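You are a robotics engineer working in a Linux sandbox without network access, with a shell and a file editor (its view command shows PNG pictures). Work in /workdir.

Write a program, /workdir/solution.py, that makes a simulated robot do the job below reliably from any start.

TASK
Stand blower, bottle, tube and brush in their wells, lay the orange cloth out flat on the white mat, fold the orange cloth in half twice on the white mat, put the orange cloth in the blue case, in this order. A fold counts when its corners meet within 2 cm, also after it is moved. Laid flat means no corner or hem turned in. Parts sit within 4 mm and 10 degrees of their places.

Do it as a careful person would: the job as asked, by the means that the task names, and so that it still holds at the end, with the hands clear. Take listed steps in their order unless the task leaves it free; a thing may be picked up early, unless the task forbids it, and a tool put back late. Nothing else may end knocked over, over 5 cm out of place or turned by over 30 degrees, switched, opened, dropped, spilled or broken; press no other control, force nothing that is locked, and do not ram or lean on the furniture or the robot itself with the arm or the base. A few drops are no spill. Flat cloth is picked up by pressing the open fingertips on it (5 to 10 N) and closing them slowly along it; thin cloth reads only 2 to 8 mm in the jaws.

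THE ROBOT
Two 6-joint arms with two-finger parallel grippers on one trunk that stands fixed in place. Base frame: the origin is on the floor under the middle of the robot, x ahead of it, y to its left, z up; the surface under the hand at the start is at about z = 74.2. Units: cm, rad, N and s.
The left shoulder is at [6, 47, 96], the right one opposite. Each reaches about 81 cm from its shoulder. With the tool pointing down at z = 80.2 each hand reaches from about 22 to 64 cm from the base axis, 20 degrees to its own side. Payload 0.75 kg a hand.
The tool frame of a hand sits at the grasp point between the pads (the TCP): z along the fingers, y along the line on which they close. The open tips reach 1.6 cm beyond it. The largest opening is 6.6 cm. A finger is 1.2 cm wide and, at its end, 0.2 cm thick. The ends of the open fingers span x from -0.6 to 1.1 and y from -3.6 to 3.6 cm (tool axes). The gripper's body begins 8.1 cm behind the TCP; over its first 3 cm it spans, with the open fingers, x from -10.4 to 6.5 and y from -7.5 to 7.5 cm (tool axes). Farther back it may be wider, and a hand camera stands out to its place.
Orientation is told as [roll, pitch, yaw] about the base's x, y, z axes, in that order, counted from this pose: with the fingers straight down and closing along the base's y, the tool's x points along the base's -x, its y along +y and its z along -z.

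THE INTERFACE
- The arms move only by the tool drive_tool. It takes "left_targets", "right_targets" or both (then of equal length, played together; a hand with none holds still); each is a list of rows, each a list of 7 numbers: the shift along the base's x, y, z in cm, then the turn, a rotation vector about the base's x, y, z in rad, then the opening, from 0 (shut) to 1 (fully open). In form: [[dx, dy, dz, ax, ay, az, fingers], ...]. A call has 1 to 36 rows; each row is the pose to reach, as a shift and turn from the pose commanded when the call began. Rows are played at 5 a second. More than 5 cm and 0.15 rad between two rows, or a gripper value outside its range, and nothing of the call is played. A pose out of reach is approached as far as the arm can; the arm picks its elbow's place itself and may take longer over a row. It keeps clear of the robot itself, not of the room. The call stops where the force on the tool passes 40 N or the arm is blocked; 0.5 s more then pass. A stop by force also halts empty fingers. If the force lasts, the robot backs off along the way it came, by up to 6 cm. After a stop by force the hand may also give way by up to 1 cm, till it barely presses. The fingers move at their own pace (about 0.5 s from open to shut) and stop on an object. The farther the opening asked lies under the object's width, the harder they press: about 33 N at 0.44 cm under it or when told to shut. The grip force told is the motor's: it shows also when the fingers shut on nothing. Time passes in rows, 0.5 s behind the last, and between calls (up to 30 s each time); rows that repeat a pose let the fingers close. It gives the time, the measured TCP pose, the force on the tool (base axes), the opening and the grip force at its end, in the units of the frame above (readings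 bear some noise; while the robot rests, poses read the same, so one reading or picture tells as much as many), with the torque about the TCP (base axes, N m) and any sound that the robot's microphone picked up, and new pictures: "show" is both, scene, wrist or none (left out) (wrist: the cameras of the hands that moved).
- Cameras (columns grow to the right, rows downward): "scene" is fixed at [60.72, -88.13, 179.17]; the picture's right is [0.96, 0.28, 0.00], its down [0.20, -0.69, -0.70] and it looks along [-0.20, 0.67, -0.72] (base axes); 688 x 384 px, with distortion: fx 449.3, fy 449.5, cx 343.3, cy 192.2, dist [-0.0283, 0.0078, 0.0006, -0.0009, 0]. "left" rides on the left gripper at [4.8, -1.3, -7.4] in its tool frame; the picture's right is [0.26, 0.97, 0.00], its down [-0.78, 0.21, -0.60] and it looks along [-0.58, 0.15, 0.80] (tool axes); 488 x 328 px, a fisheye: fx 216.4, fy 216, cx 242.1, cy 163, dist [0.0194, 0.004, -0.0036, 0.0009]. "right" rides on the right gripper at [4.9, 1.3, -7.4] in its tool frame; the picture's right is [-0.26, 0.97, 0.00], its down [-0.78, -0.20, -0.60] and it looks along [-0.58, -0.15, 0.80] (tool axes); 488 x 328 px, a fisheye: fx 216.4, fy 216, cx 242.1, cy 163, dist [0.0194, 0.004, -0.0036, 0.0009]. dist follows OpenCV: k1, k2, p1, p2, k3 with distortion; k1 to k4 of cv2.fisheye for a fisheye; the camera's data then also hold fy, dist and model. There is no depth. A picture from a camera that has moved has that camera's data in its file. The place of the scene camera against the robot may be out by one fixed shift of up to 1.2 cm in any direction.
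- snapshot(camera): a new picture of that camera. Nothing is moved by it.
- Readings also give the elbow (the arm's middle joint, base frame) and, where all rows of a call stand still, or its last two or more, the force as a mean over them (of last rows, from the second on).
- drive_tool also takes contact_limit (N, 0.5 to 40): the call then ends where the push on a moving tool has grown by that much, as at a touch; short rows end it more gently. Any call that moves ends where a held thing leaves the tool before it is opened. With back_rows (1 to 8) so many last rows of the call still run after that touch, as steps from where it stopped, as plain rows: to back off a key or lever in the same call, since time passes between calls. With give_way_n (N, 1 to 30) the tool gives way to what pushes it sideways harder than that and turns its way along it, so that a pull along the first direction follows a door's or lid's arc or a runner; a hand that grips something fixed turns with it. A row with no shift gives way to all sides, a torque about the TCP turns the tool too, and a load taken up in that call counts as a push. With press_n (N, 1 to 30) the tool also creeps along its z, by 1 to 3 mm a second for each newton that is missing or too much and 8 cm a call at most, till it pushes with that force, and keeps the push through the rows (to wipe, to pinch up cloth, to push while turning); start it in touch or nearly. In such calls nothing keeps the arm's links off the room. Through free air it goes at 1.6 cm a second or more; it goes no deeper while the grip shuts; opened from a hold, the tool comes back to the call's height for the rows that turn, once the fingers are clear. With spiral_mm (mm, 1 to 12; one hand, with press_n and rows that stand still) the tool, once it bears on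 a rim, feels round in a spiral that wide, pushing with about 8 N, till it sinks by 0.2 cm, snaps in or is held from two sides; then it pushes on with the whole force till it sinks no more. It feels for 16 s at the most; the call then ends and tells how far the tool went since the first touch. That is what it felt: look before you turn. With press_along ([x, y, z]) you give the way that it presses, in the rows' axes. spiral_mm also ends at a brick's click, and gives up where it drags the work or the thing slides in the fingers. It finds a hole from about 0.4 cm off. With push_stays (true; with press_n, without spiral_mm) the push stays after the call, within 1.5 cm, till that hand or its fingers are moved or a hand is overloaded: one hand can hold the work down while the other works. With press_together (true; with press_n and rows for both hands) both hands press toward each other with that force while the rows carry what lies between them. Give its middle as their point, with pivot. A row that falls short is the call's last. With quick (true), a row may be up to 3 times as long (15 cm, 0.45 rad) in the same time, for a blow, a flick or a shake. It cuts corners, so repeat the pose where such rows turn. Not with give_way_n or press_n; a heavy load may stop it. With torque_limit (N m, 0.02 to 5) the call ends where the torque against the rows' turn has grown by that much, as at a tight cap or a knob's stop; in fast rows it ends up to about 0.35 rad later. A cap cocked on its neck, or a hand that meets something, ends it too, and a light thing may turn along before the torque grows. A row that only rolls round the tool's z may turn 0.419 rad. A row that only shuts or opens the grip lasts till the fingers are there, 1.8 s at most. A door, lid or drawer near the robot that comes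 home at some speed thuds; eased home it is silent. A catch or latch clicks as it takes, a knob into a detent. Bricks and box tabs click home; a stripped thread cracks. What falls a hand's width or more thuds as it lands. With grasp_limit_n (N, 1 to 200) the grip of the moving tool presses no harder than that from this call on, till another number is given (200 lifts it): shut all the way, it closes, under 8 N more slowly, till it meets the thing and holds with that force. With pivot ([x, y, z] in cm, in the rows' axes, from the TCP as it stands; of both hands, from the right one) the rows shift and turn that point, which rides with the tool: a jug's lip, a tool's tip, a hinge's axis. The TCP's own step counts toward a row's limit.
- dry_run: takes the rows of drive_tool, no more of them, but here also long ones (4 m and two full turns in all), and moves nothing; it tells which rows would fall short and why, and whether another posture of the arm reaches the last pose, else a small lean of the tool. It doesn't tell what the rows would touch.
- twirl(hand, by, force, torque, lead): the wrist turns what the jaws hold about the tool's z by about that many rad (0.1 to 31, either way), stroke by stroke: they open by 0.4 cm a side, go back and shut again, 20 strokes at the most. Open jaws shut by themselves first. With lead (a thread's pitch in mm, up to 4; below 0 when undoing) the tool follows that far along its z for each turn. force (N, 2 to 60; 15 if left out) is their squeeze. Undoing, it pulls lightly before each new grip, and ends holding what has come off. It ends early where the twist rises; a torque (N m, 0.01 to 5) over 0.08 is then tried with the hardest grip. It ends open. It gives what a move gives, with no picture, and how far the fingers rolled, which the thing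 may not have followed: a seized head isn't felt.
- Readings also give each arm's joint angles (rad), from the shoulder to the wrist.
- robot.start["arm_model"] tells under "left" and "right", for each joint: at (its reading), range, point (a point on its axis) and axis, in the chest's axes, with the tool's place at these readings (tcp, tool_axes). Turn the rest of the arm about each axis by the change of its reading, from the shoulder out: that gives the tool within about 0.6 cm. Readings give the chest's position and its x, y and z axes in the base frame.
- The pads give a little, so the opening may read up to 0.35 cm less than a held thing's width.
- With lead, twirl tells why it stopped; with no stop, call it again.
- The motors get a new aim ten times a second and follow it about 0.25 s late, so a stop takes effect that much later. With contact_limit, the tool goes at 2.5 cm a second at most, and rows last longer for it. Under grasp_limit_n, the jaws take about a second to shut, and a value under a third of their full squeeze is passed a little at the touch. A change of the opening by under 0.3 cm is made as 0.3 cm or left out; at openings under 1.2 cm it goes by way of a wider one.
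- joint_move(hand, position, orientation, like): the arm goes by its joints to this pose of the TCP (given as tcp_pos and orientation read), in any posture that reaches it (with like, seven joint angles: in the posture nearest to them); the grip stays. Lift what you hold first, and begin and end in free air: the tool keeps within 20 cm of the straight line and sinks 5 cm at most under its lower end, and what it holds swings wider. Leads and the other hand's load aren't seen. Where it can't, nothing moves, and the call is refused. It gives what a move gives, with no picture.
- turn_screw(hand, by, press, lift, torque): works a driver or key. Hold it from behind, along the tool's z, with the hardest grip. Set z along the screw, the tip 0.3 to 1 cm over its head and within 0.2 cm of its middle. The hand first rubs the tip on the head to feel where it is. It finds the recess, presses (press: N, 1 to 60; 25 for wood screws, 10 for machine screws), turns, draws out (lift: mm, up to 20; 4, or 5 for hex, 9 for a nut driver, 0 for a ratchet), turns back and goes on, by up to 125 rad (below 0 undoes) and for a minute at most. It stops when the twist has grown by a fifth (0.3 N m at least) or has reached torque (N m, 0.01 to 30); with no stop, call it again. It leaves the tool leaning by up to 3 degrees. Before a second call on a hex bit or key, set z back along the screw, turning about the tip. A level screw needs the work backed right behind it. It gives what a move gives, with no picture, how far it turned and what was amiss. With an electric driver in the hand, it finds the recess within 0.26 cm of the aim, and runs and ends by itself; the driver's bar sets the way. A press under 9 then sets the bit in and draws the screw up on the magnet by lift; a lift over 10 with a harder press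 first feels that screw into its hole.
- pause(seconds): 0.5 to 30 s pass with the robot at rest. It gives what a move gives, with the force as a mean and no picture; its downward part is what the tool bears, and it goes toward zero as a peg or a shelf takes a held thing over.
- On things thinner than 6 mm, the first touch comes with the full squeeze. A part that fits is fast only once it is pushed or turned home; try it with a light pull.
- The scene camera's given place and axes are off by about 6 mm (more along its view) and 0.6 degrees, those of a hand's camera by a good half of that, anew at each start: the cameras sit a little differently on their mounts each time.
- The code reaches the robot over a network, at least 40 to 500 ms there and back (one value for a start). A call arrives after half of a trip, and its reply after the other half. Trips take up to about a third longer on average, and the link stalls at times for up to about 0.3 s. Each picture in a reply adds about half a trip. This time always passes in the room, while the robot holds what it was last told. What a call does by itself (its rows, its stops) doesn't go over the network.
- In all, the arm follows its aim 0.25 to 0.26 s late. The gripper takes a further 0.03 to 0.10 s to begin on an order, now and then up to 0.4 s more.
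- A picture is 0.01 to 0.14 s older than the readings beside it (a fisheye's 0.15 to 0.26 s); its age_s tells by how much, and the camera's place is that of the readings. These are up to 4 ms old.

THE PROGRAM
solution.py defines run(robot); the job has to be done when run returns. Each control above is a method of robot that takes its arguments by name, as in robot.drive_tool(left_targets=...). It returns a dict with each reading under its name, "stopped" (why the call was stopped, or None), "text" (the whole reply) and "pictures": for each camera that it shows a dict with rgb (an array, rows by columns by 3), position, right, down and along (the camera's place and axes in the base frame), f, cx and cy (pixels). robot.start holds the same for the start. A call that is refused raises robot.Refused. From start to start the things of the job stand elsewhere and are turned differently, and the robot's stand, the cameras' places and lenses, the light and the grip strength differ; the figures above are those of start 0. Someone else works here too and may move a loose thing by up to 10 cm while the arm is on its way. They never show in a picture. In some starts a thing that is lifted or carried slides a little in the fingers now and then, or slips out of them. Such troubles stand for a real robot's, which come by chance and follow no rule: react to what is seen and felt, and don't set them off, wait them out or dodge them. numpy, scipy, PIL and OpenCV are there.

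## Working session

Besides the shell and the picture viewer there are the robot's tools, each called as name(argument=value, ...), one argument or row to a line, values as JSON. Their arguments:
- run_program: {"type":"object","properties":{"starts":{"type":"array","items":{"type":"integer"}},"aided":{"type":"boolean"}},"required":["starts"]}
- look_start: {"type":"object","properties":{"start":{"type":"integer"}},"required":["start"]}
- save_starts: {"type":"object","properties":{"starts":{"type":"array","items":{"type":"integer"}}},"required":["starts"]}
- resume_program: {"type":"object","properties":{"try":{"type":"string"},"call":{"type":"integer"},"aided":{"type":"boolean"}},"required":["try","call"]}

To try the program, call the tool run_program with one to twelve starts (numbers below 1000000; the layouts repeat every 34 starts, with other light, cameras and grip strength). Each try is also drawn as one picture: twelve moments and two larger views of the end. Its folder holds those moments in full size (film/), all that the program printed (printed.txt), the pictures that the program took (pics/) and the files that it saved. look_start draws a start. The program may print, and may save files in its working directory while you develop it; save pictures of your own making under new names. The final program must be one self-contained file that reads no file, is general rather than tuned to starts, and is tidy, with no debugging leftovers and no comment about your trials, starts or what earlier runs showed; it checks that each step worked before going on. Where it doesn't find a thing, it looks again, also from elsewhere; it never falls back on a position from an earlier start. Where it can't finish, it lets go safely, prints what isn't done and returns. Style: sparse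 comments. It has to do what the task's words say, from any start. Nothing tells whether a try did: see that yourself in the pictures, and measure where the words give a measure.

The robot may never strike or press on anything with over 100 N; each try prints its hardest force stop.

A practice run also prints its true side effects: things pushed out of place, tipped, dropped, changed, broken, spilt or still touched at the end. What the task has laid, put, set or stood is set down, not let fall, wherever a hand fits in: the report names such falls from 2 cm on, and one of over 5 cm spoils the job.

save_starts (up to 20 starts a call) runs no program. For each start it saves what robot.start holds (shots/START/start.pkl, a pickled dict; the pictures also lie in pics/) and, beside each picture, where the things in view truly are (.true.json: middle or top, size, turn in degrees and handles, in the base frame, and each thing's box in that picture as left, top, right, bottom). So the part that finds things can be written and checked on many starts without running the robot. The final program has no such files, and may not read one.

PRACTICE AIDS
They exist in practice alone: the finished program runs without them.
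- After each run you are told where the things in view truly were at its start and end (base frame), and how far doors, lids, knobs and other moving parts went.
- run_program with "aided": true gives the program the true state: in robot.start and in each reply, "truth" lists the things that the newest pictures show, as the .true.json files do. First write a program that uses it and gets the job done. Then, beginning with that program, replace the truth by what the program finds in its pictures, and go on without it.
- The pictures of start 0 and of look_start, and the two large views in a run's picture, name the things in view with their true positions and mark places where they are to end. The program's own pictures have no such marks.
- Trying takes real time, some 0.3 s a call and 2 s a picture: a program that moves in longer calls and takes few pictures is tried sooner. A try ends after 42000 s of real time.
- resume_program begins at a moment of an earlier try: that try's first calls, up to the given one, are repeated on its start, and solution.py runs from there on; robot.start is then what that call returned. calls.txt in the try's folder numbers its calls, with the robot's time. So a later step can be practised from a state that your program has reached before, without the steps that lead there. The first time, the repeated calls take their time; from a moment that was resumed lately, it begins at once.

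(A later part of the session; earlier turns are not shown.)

View /workdir/runs/286_start246/film.png

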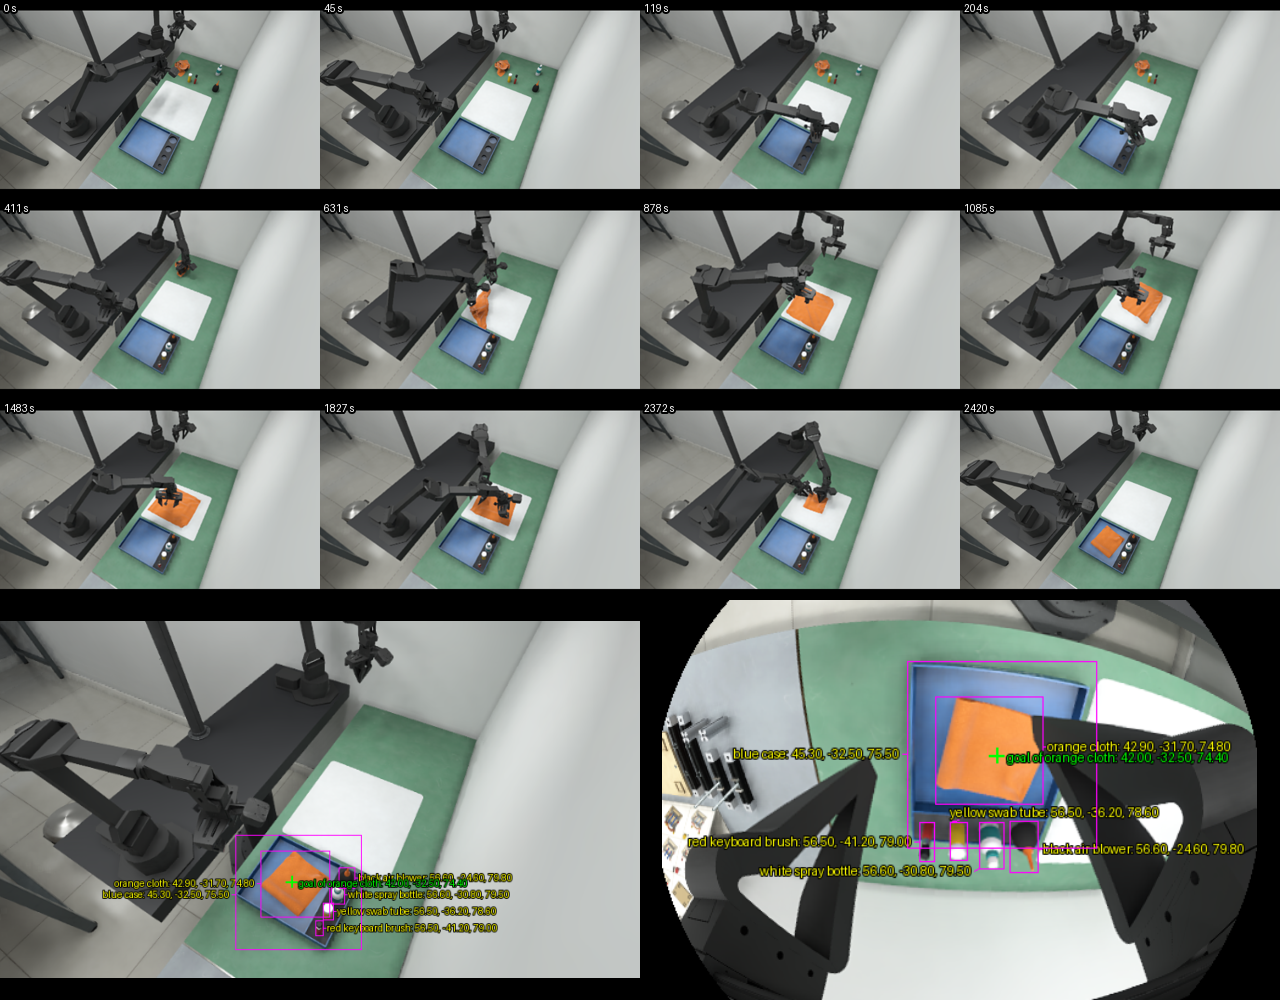

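```bash
cd /workdir && ls runs/286_start246/pics | grep png | sort -n | tail -42 | tr '\n' ' '; L=$(ls runs/286_start246/pics | grep png | sort -n | tail -34 | grep -v scene | head -24 | sed 's/.png//'); python3 mont.py runs/286_start246 4 $(echo $L | cut -d' ' -f1-12); cp v/a.png v/b.png; python3 mont.py runs/286_start246 4 $(echo $L | cut -d' ' -f13-24)
```

```text
1341_right.png 1345_right.png 1352_left.png 1353_right.png 1355_left.png 1356_right.png 1358_left.png 1359_right.png 1362_left.png 1363_right.png 1370_left.png 1371_right.png 1378_left.png 1379_right.png 1382_right.png 1405_left.png 1406_right.png 1409_left.png 1416_left.png 1417_right.png 1419_right.png 1429_left.png 1435_left.png 1436_right.png 1444_right.png 1446_left.png 1447_right.png 1450_left.png 1458_right.png 1460_left.png 1461_right.png 1464_right.png 1468_left.png 1477_right.png 1479_left.png 1480_right.png 1483_right.png 1486_left.png 1499_scene.png 1508_right.png 1510_right.png 1513_right.png 
```

View /workdir/v/b.png

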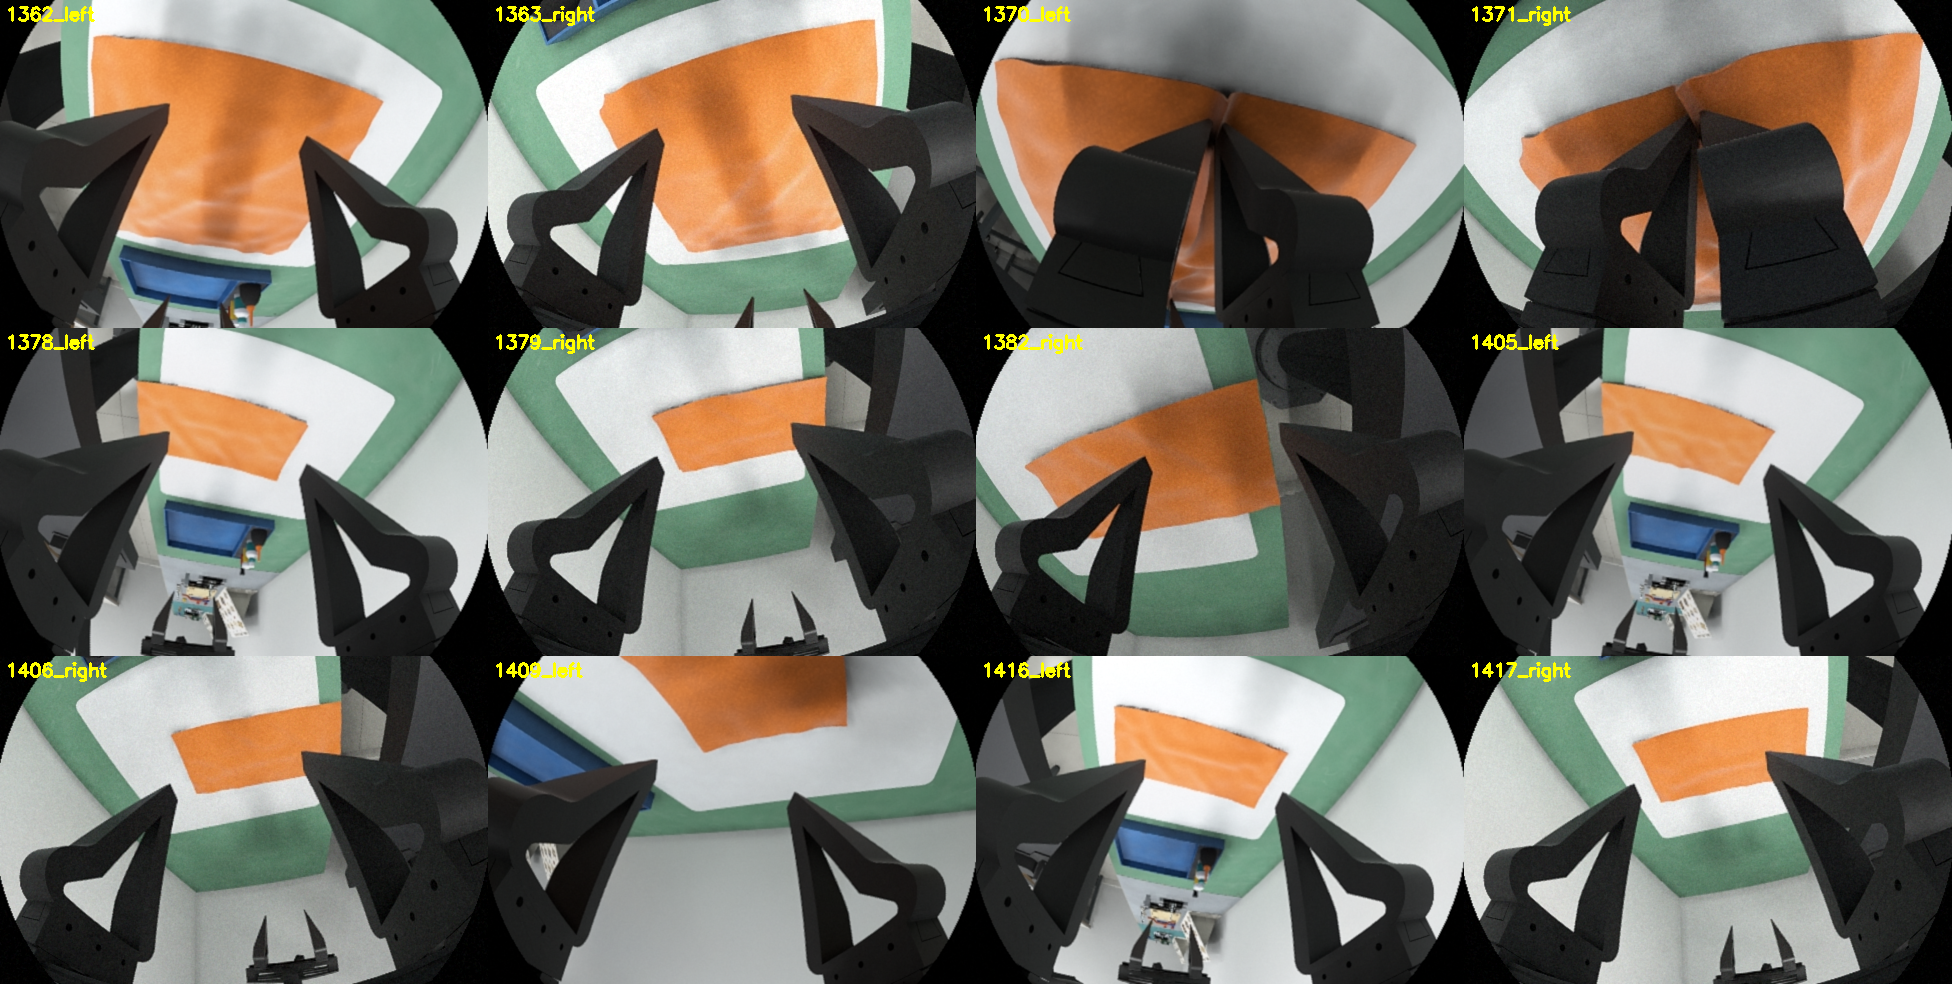

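View /workdir/v/a.png

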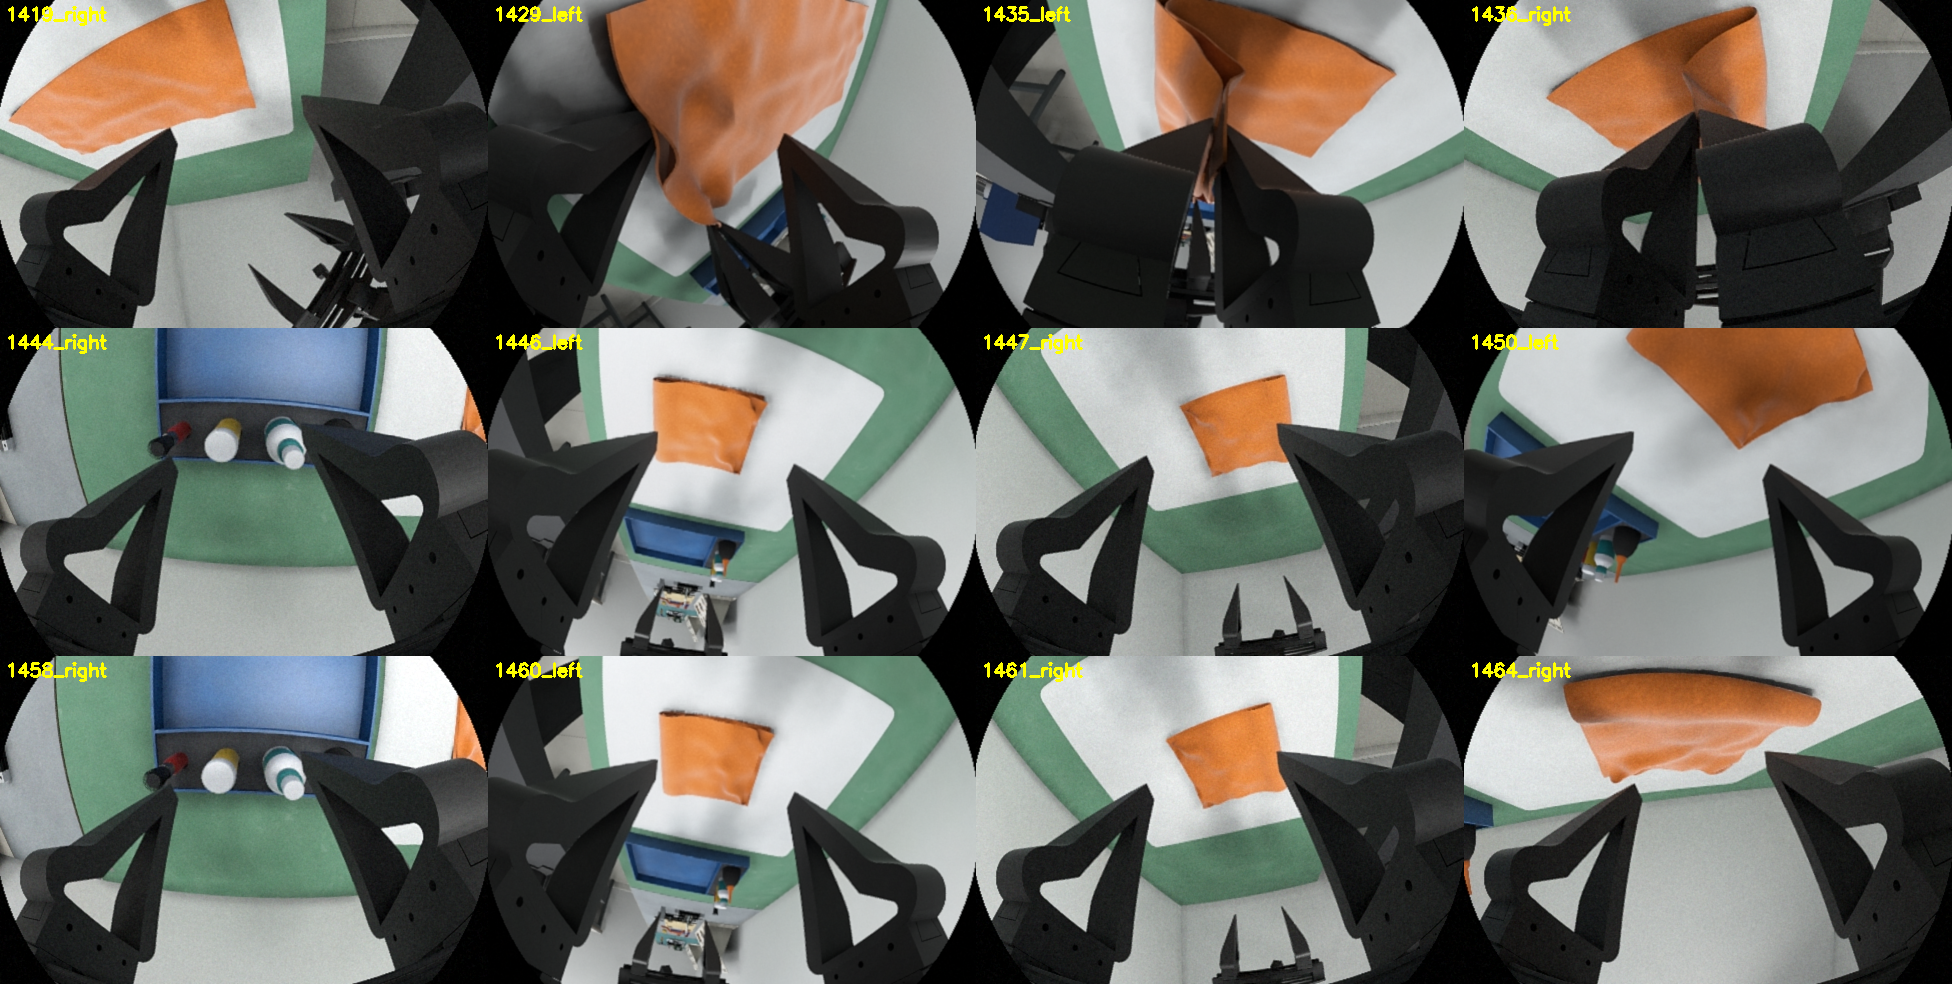

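```bash
cd /workdir && python3 - <<'EOF'
import cv2,numpy as np,glob
d='runs/286_start246/pics/'
ims=[]
for n,(x,y),h in (('1435',(250,90),80),('1446',(270,75),30),('1450',(370,55),50),('1460',(275,80),30),('1461',(200,85),30),('1464',(150,115),40)):
    im=cv2.copyMakeBorder(cv2.imread(glob.glob(d+n+'*.png')[0]),100,100,100,100,0)[y+100-h:y+100+h,x+100-h:x+100+h]
    im=cv2.resize(im,(488,488),interpolation=cv2.INTER_CUBIC); cv2.putText(im,n,(5,20),0,.6,(255,0,0),2); ims.append(im)
r=[np.hstack(ims[:3]),np.hstack(ims[3:]),np.hstack([cv2.imread(glob.glob(d+n+'*.png')[0]) for n in('1468','1479','1483')]),np.hstack([cv2.imread(glob.glob(d+n+'*.png')[0]) for n in('1486','1510','1513')])]
cv2.imwrite('v/a.png',np.vstack(r))
EOF
```

```text
(no output)
```

View /workdir/v/a.png

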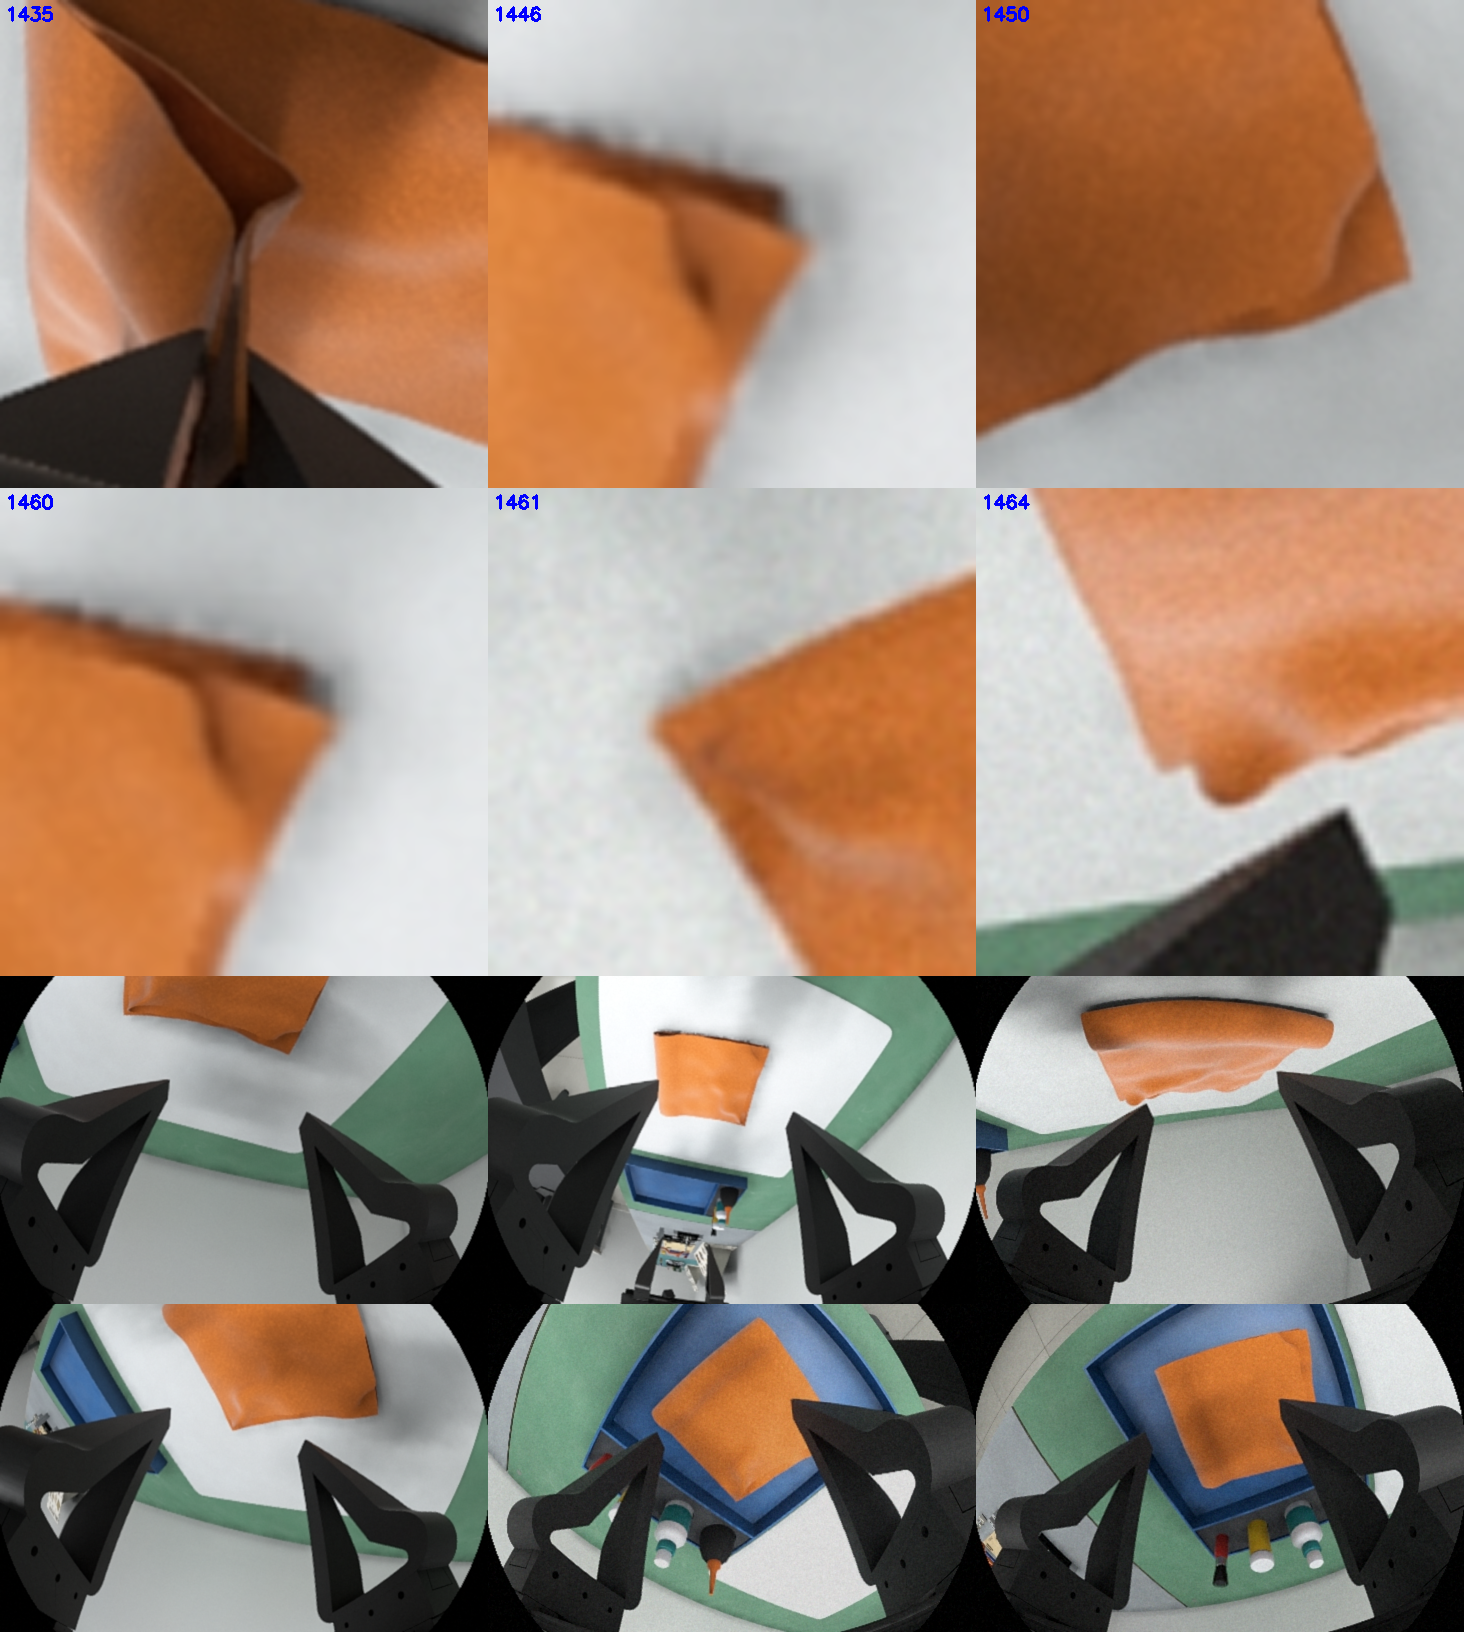

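```bash
cd /workdir && grep -H "HELD" runs/2[5678]*/log.txt | sed 's/runs.//;s/.log.txt: *HELD//' | awk '{print $NF, $(NF-1), $0}' | sort -k1,1n -k2,2n | awk '{printf "%s/%s ", $1,$2}'; echo; grep -H "HELD" runs/2[5678]*/log.txt | sed 's/runs.//;s/.log.txt: *HELD//' | awk '$(NF-1)>1.7'; cat > z10.py <<'EOF'
from lib import *
import sys,glob,re
T=[]
for d in sorted(sum([glob.glob(f'runs/{a}*') for a in sys.argv[1:]],[])):
    if not os.path.exists(d+'/log.txt'): continue
    L=open(d+'/log.txt').read().split('\n'); prev=''
    for i,l in enumerate(L):
        if l.startswith('STEP'): prev=l.split()[1]
        m=re.match(r'SEEN (\d+) \S+ area (\d+)',l)
        if not m: continue
        sh=next((x for x in L[i:i+4] if x.startswith('   shape')),None)
        if not sh or int(sh.split()[1])!=1 or prev!='crease': continue
        n=load(d+'/note%02d'%int(m[1])); own=n['own']
        if own is None: continue
        own=np.array(own); k=np.argsort(own[:,0])
        for nm,p in (('near',own[k[:2]]),('far',own[k[2:]])):
            p=p[np.argsort(p[:,2])]; T.append((round(norm(p[0]-p[1]),1),nm,d[5:]+':'+m[1],'low-high',(p[0]-p[1])[:2].round(1),'z',(p[:,2]-74.2).round(1),sh.split('CALL')[-1]))
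T.sort(key=lambda r:r[0])
for r in T:
    if r[0]>1.4: print(*r)
print(len(T)); print([tuple(map(float,r[6])) for r in T if r[0]<=1.4 and r[1]=='far'])
EOF
timeout 500 python3 z10.py 27 28
```

```text
0.19/4.46 0.22/0.95 0.22/1.06 0.23/0.68 0.23/0.88 0.23/1.03 0.23/1.22 0.23/1.26 0.23/1.36 0.23/2.12 0.24/0.24 0.24/0.41 0.24/0.46 0.24/0.51 0.24/0.54 0.24/0.55 0.24/0.77 0.24/0.77 0.24/0.85 0.24/0.91 0.24/0.92 0.24/1.14 0.25/0.37 0.25/0.55 0.25/0.59 0.25/0.64 0.25/0.67 0.25/0.7 0.25/0.73 0.25/1.28 0.25/1.49 0.25/1.55 0.26/0.45 0.26/0.49 0.26/0.5 0.26/0.51 0.26/0.66 0.26/0.75 0.26/0.79 0.26/1.12 0.27/0.41 0.27/0.67 0.27/0.73 0.27/1.24 0.28/0.73 0.28/0.75 0.28/0.77 0.28/0.86 0.28/1.54 0.29/0.68 
284_start210 [ 1.02  0.12 -2.21 -3.3   1.19 -1.98] apart 4.46 0.19
285_start223 [ 0.89 -0.05 -0.54  1.67 -0.33 -2.49] apart 2.12 0.23
1.6 near 285_start223:17 low-high [ 1.2 -0.5] z [0.2 1.2]  [596]
1.8 near 284_start208:10 low-high [-0.4 -1.8] z [1.  1.1]  [455]
2.4 far 284_start206:50 low-high [-1.7 -1.7] z [0.1 0.2]  [1292]
2.4 near 284_start208:17 low-high [0.5 2.3] z [0.4 0.7]  [575]
2.5 far 284_start202:9 low-high [-1.7 -1.8] z [0.1 0.1]  [432]
2.5 near 285_start213:14 low-high [ 1.2 -0.8] z [-2.7 -0.7]  [567]
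2.8 far 284_start203:16 low-high [-2.2 -1.8] z [0.1 0.3]  [624]
2.8 far 285_start216:9 low-high [-1.7 -2.2] z [0.1 0.1]  [447]
3.3 near 284_start210:15 low-high [-1.2 -3.1] z [0.2 0.6]  [590]
4.3 far 271_start123:10 low-high [-1.4  4.1] z [0.1 0.1]  [157]
76
[(0.1, 0.3), (0.1, 0.2), (0.1, 0.1), (0.1, 0.2), (0.6, 0.7), (0.1, 0.1), (0.1, 0.1), (0.4, 0.6), (0.1, 0.4), (0.1, 0.2), (0.1, 0.3), (0.6, 0.7), (0.1, 0.3), (0.4, 0.5), (0.2, 0.7), (0.3, 0.5), (0.1, 0.5), (0.1, 0.3), (0.1, 0.2), (0.1, 0.1), (0.1, 0.6), (0.1, 0.6), (0.1, 0.7), (0.1, 0.6), (0.4, 0.7), (0.1, 0.2), (0.2, 0.5), (0.6, 1.0), (0.1, 0.3), (0.1, 0.7), (0.1, 0.2), (0.3, 0.7), (0.2, 0.2)]
```

```bash
cd /workdir && cat > tops.py <<'EOF'
import sys,cv2,numpy as np,glob,json,os
d=sys.argv[1]; ims=[]
F=sorted(glob.glob(d+'/pics/*_left.json'),key=lambda f:int(os.path.basename(f).split('_')[0]))
for f in F:
    n=int(os.path.basename(f).split('_')[0]); j=json.load(open(f))
    if n>200 and j['position'][2]>98 and os.path.exists(f'{d}/pics/{n+1:03d}_right.png'):
        im=cv2.imread(f[:-4]+'png')[0:190,100:380]; im=cv2.resize(im,None,fx=.75,fy=.75,interpolation=cv2.INTER_AREA); cv2.putText(im,str(n),(2,14),0,.5,(0,0,255),1); ims.append(im)
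c=9
while len(ims)%c: ims.append(np.zeros_like(ims[0]))
cv2.imwrite(sys.argv[2],np.vstack([np.hstack(ims[i:i+c]) for i in range(0,len(ims),c)]))
EOF
python3 tops.py runs/286_start240 v/a.png; python3 tops.py runs/286_start246 v/b.png
```

```text
(no output)
```

View /workdir/v/a.png

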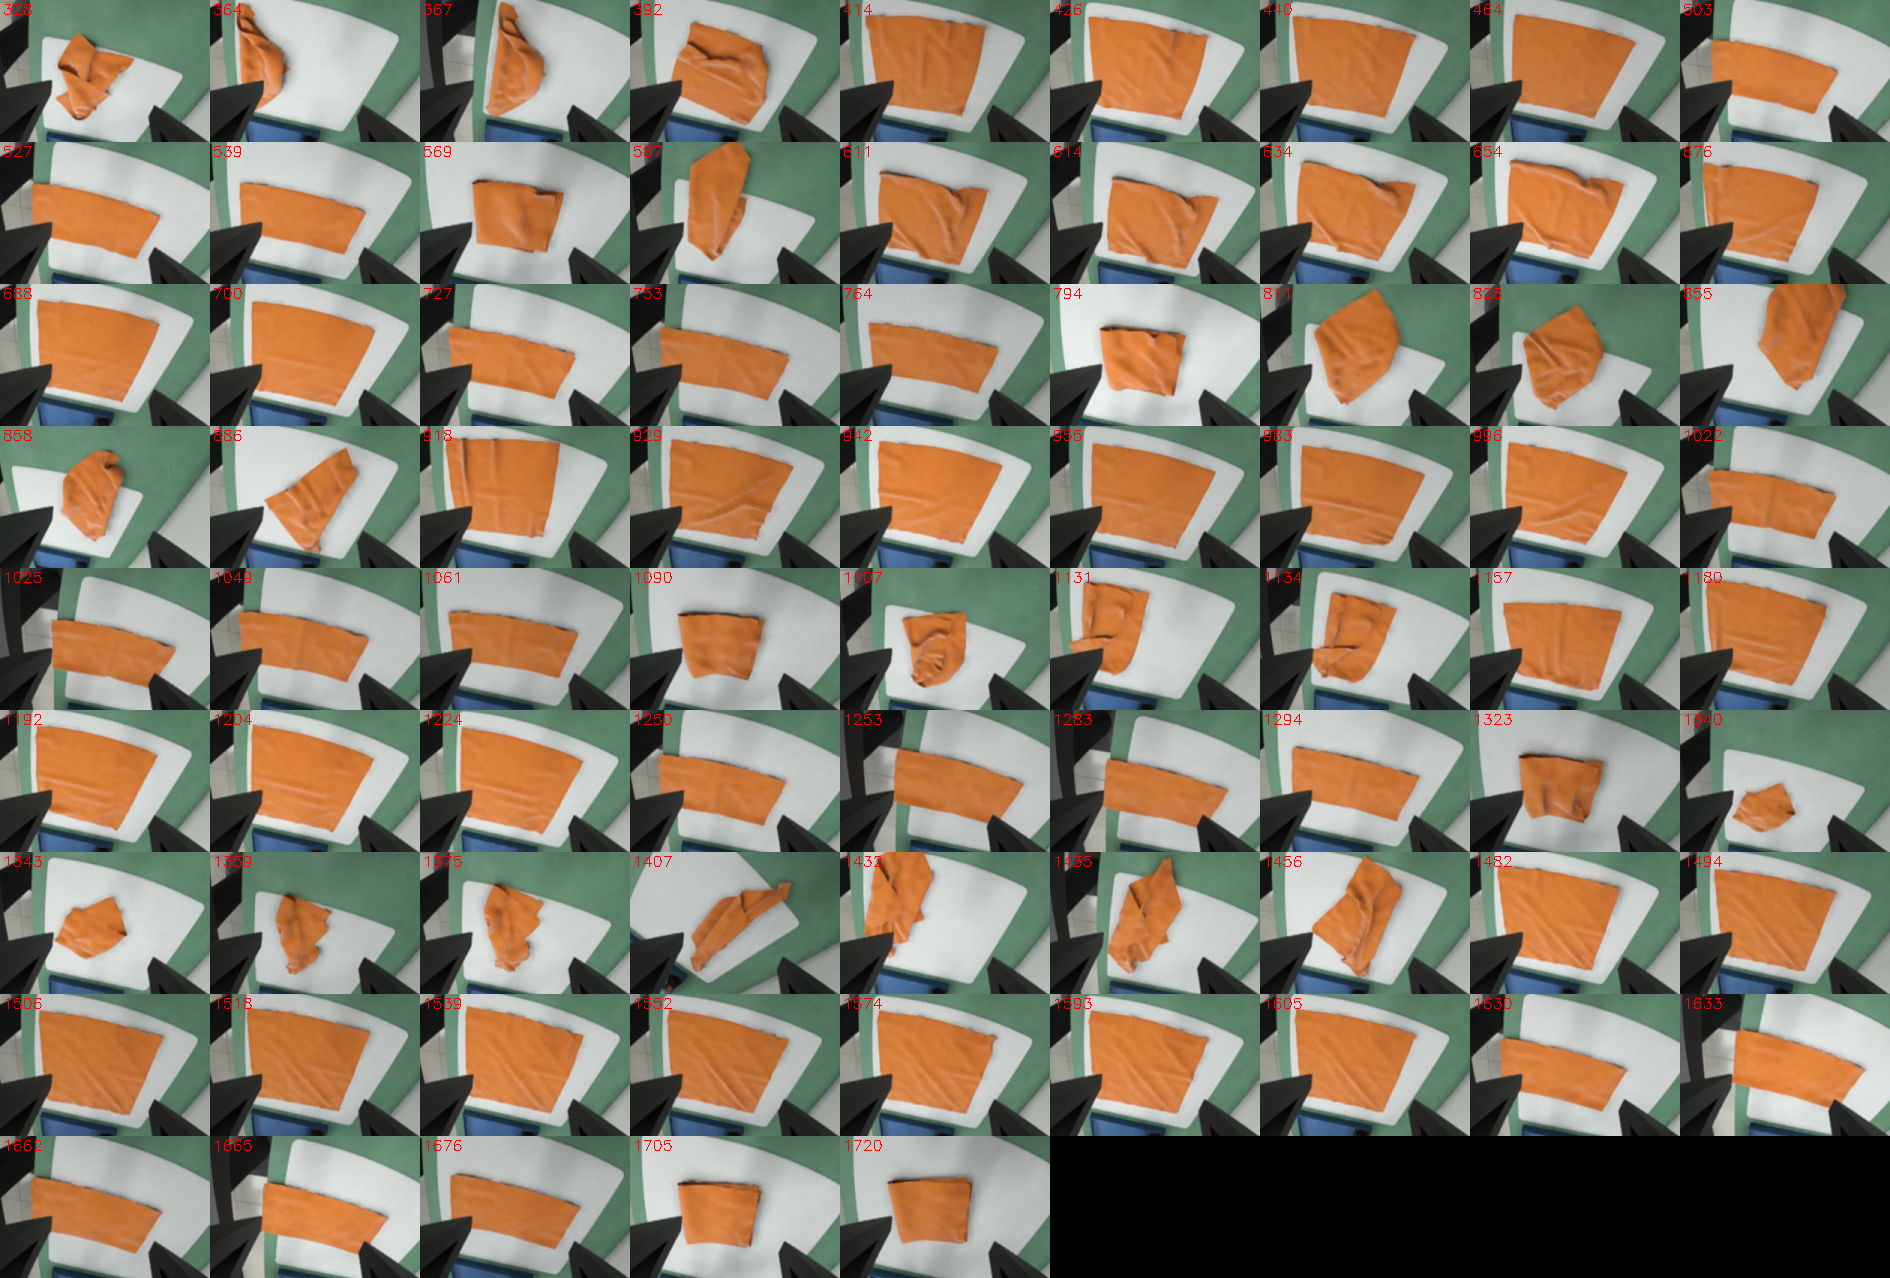

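View /workdir/v/b.png

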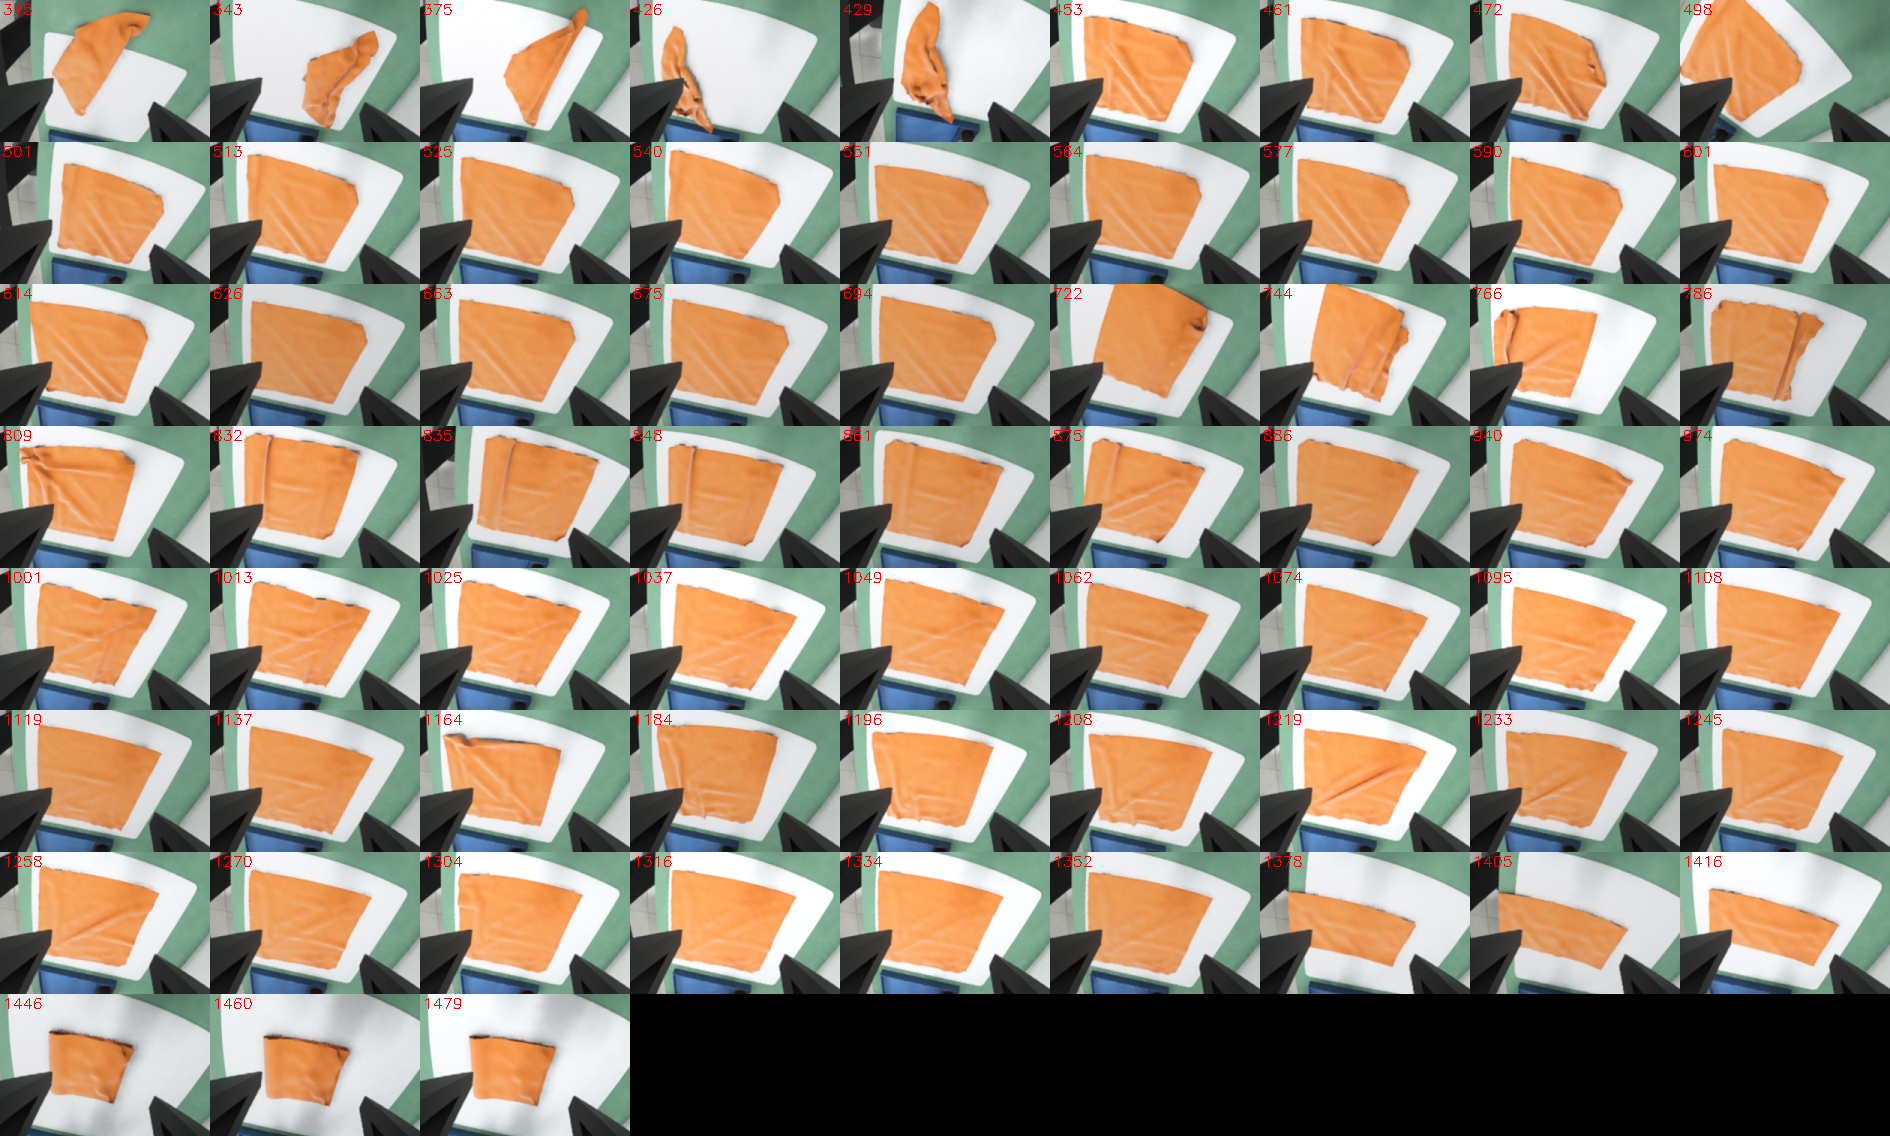

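```bash
cd /workdir && cat > f2pics.py <<'EOF'
import sys,cv2,numpy as np,glob,os
rows=[]
for a in sys.argv[2:]:
    s,n=a.split(':'); d=f'runs/{s[:3]}_start{s[4:]}'; n=int(n)
    F=[f for f in sorted(glob.glob(d+'/pics/*.png'),key=lambda f:int(os.path.basename(f).split('_')[0])) if int(os.path.basename(f).split('_')[0])<=n+1][-6:]
    ims=[]
    for f,box in zip([F[0],F[1],F[2],F[4],F[5]],((60,0,360,300),(130,0,430,300),(50,0,350,300),(140,20,310,190),(170,20,340,190))):
        im=cv2.resize(cv2.imread(f)[box[1]:box[3],box[0]:box[2]],(360,360),interpolation=cv2.INTER_CUBIC); cv2.putText(im,os.path.basename(f),(2,14),0,.5,(0,0,255),1); ims.append(im)
    rows.append(np.hstack(ims))
cv2.imwrite(sys.argv[1],np.vstack(rows))
EOF
python3 f2pics.py v/a.png 286_240:569 286_240:794 286_240:1090 286_240:1323 286_240:1705; python3 tops.py runs/286_start244 v/b.png; python3 tops.py runs/286_start245 v/c.png; python3 -c "
import cv2,numpy as np
cv2.imwrite('v/b.png',np.vstack([cv2.imread('v/b.png'),cv2.imread('v/c.png')]))"
```

```text
(no output)
```

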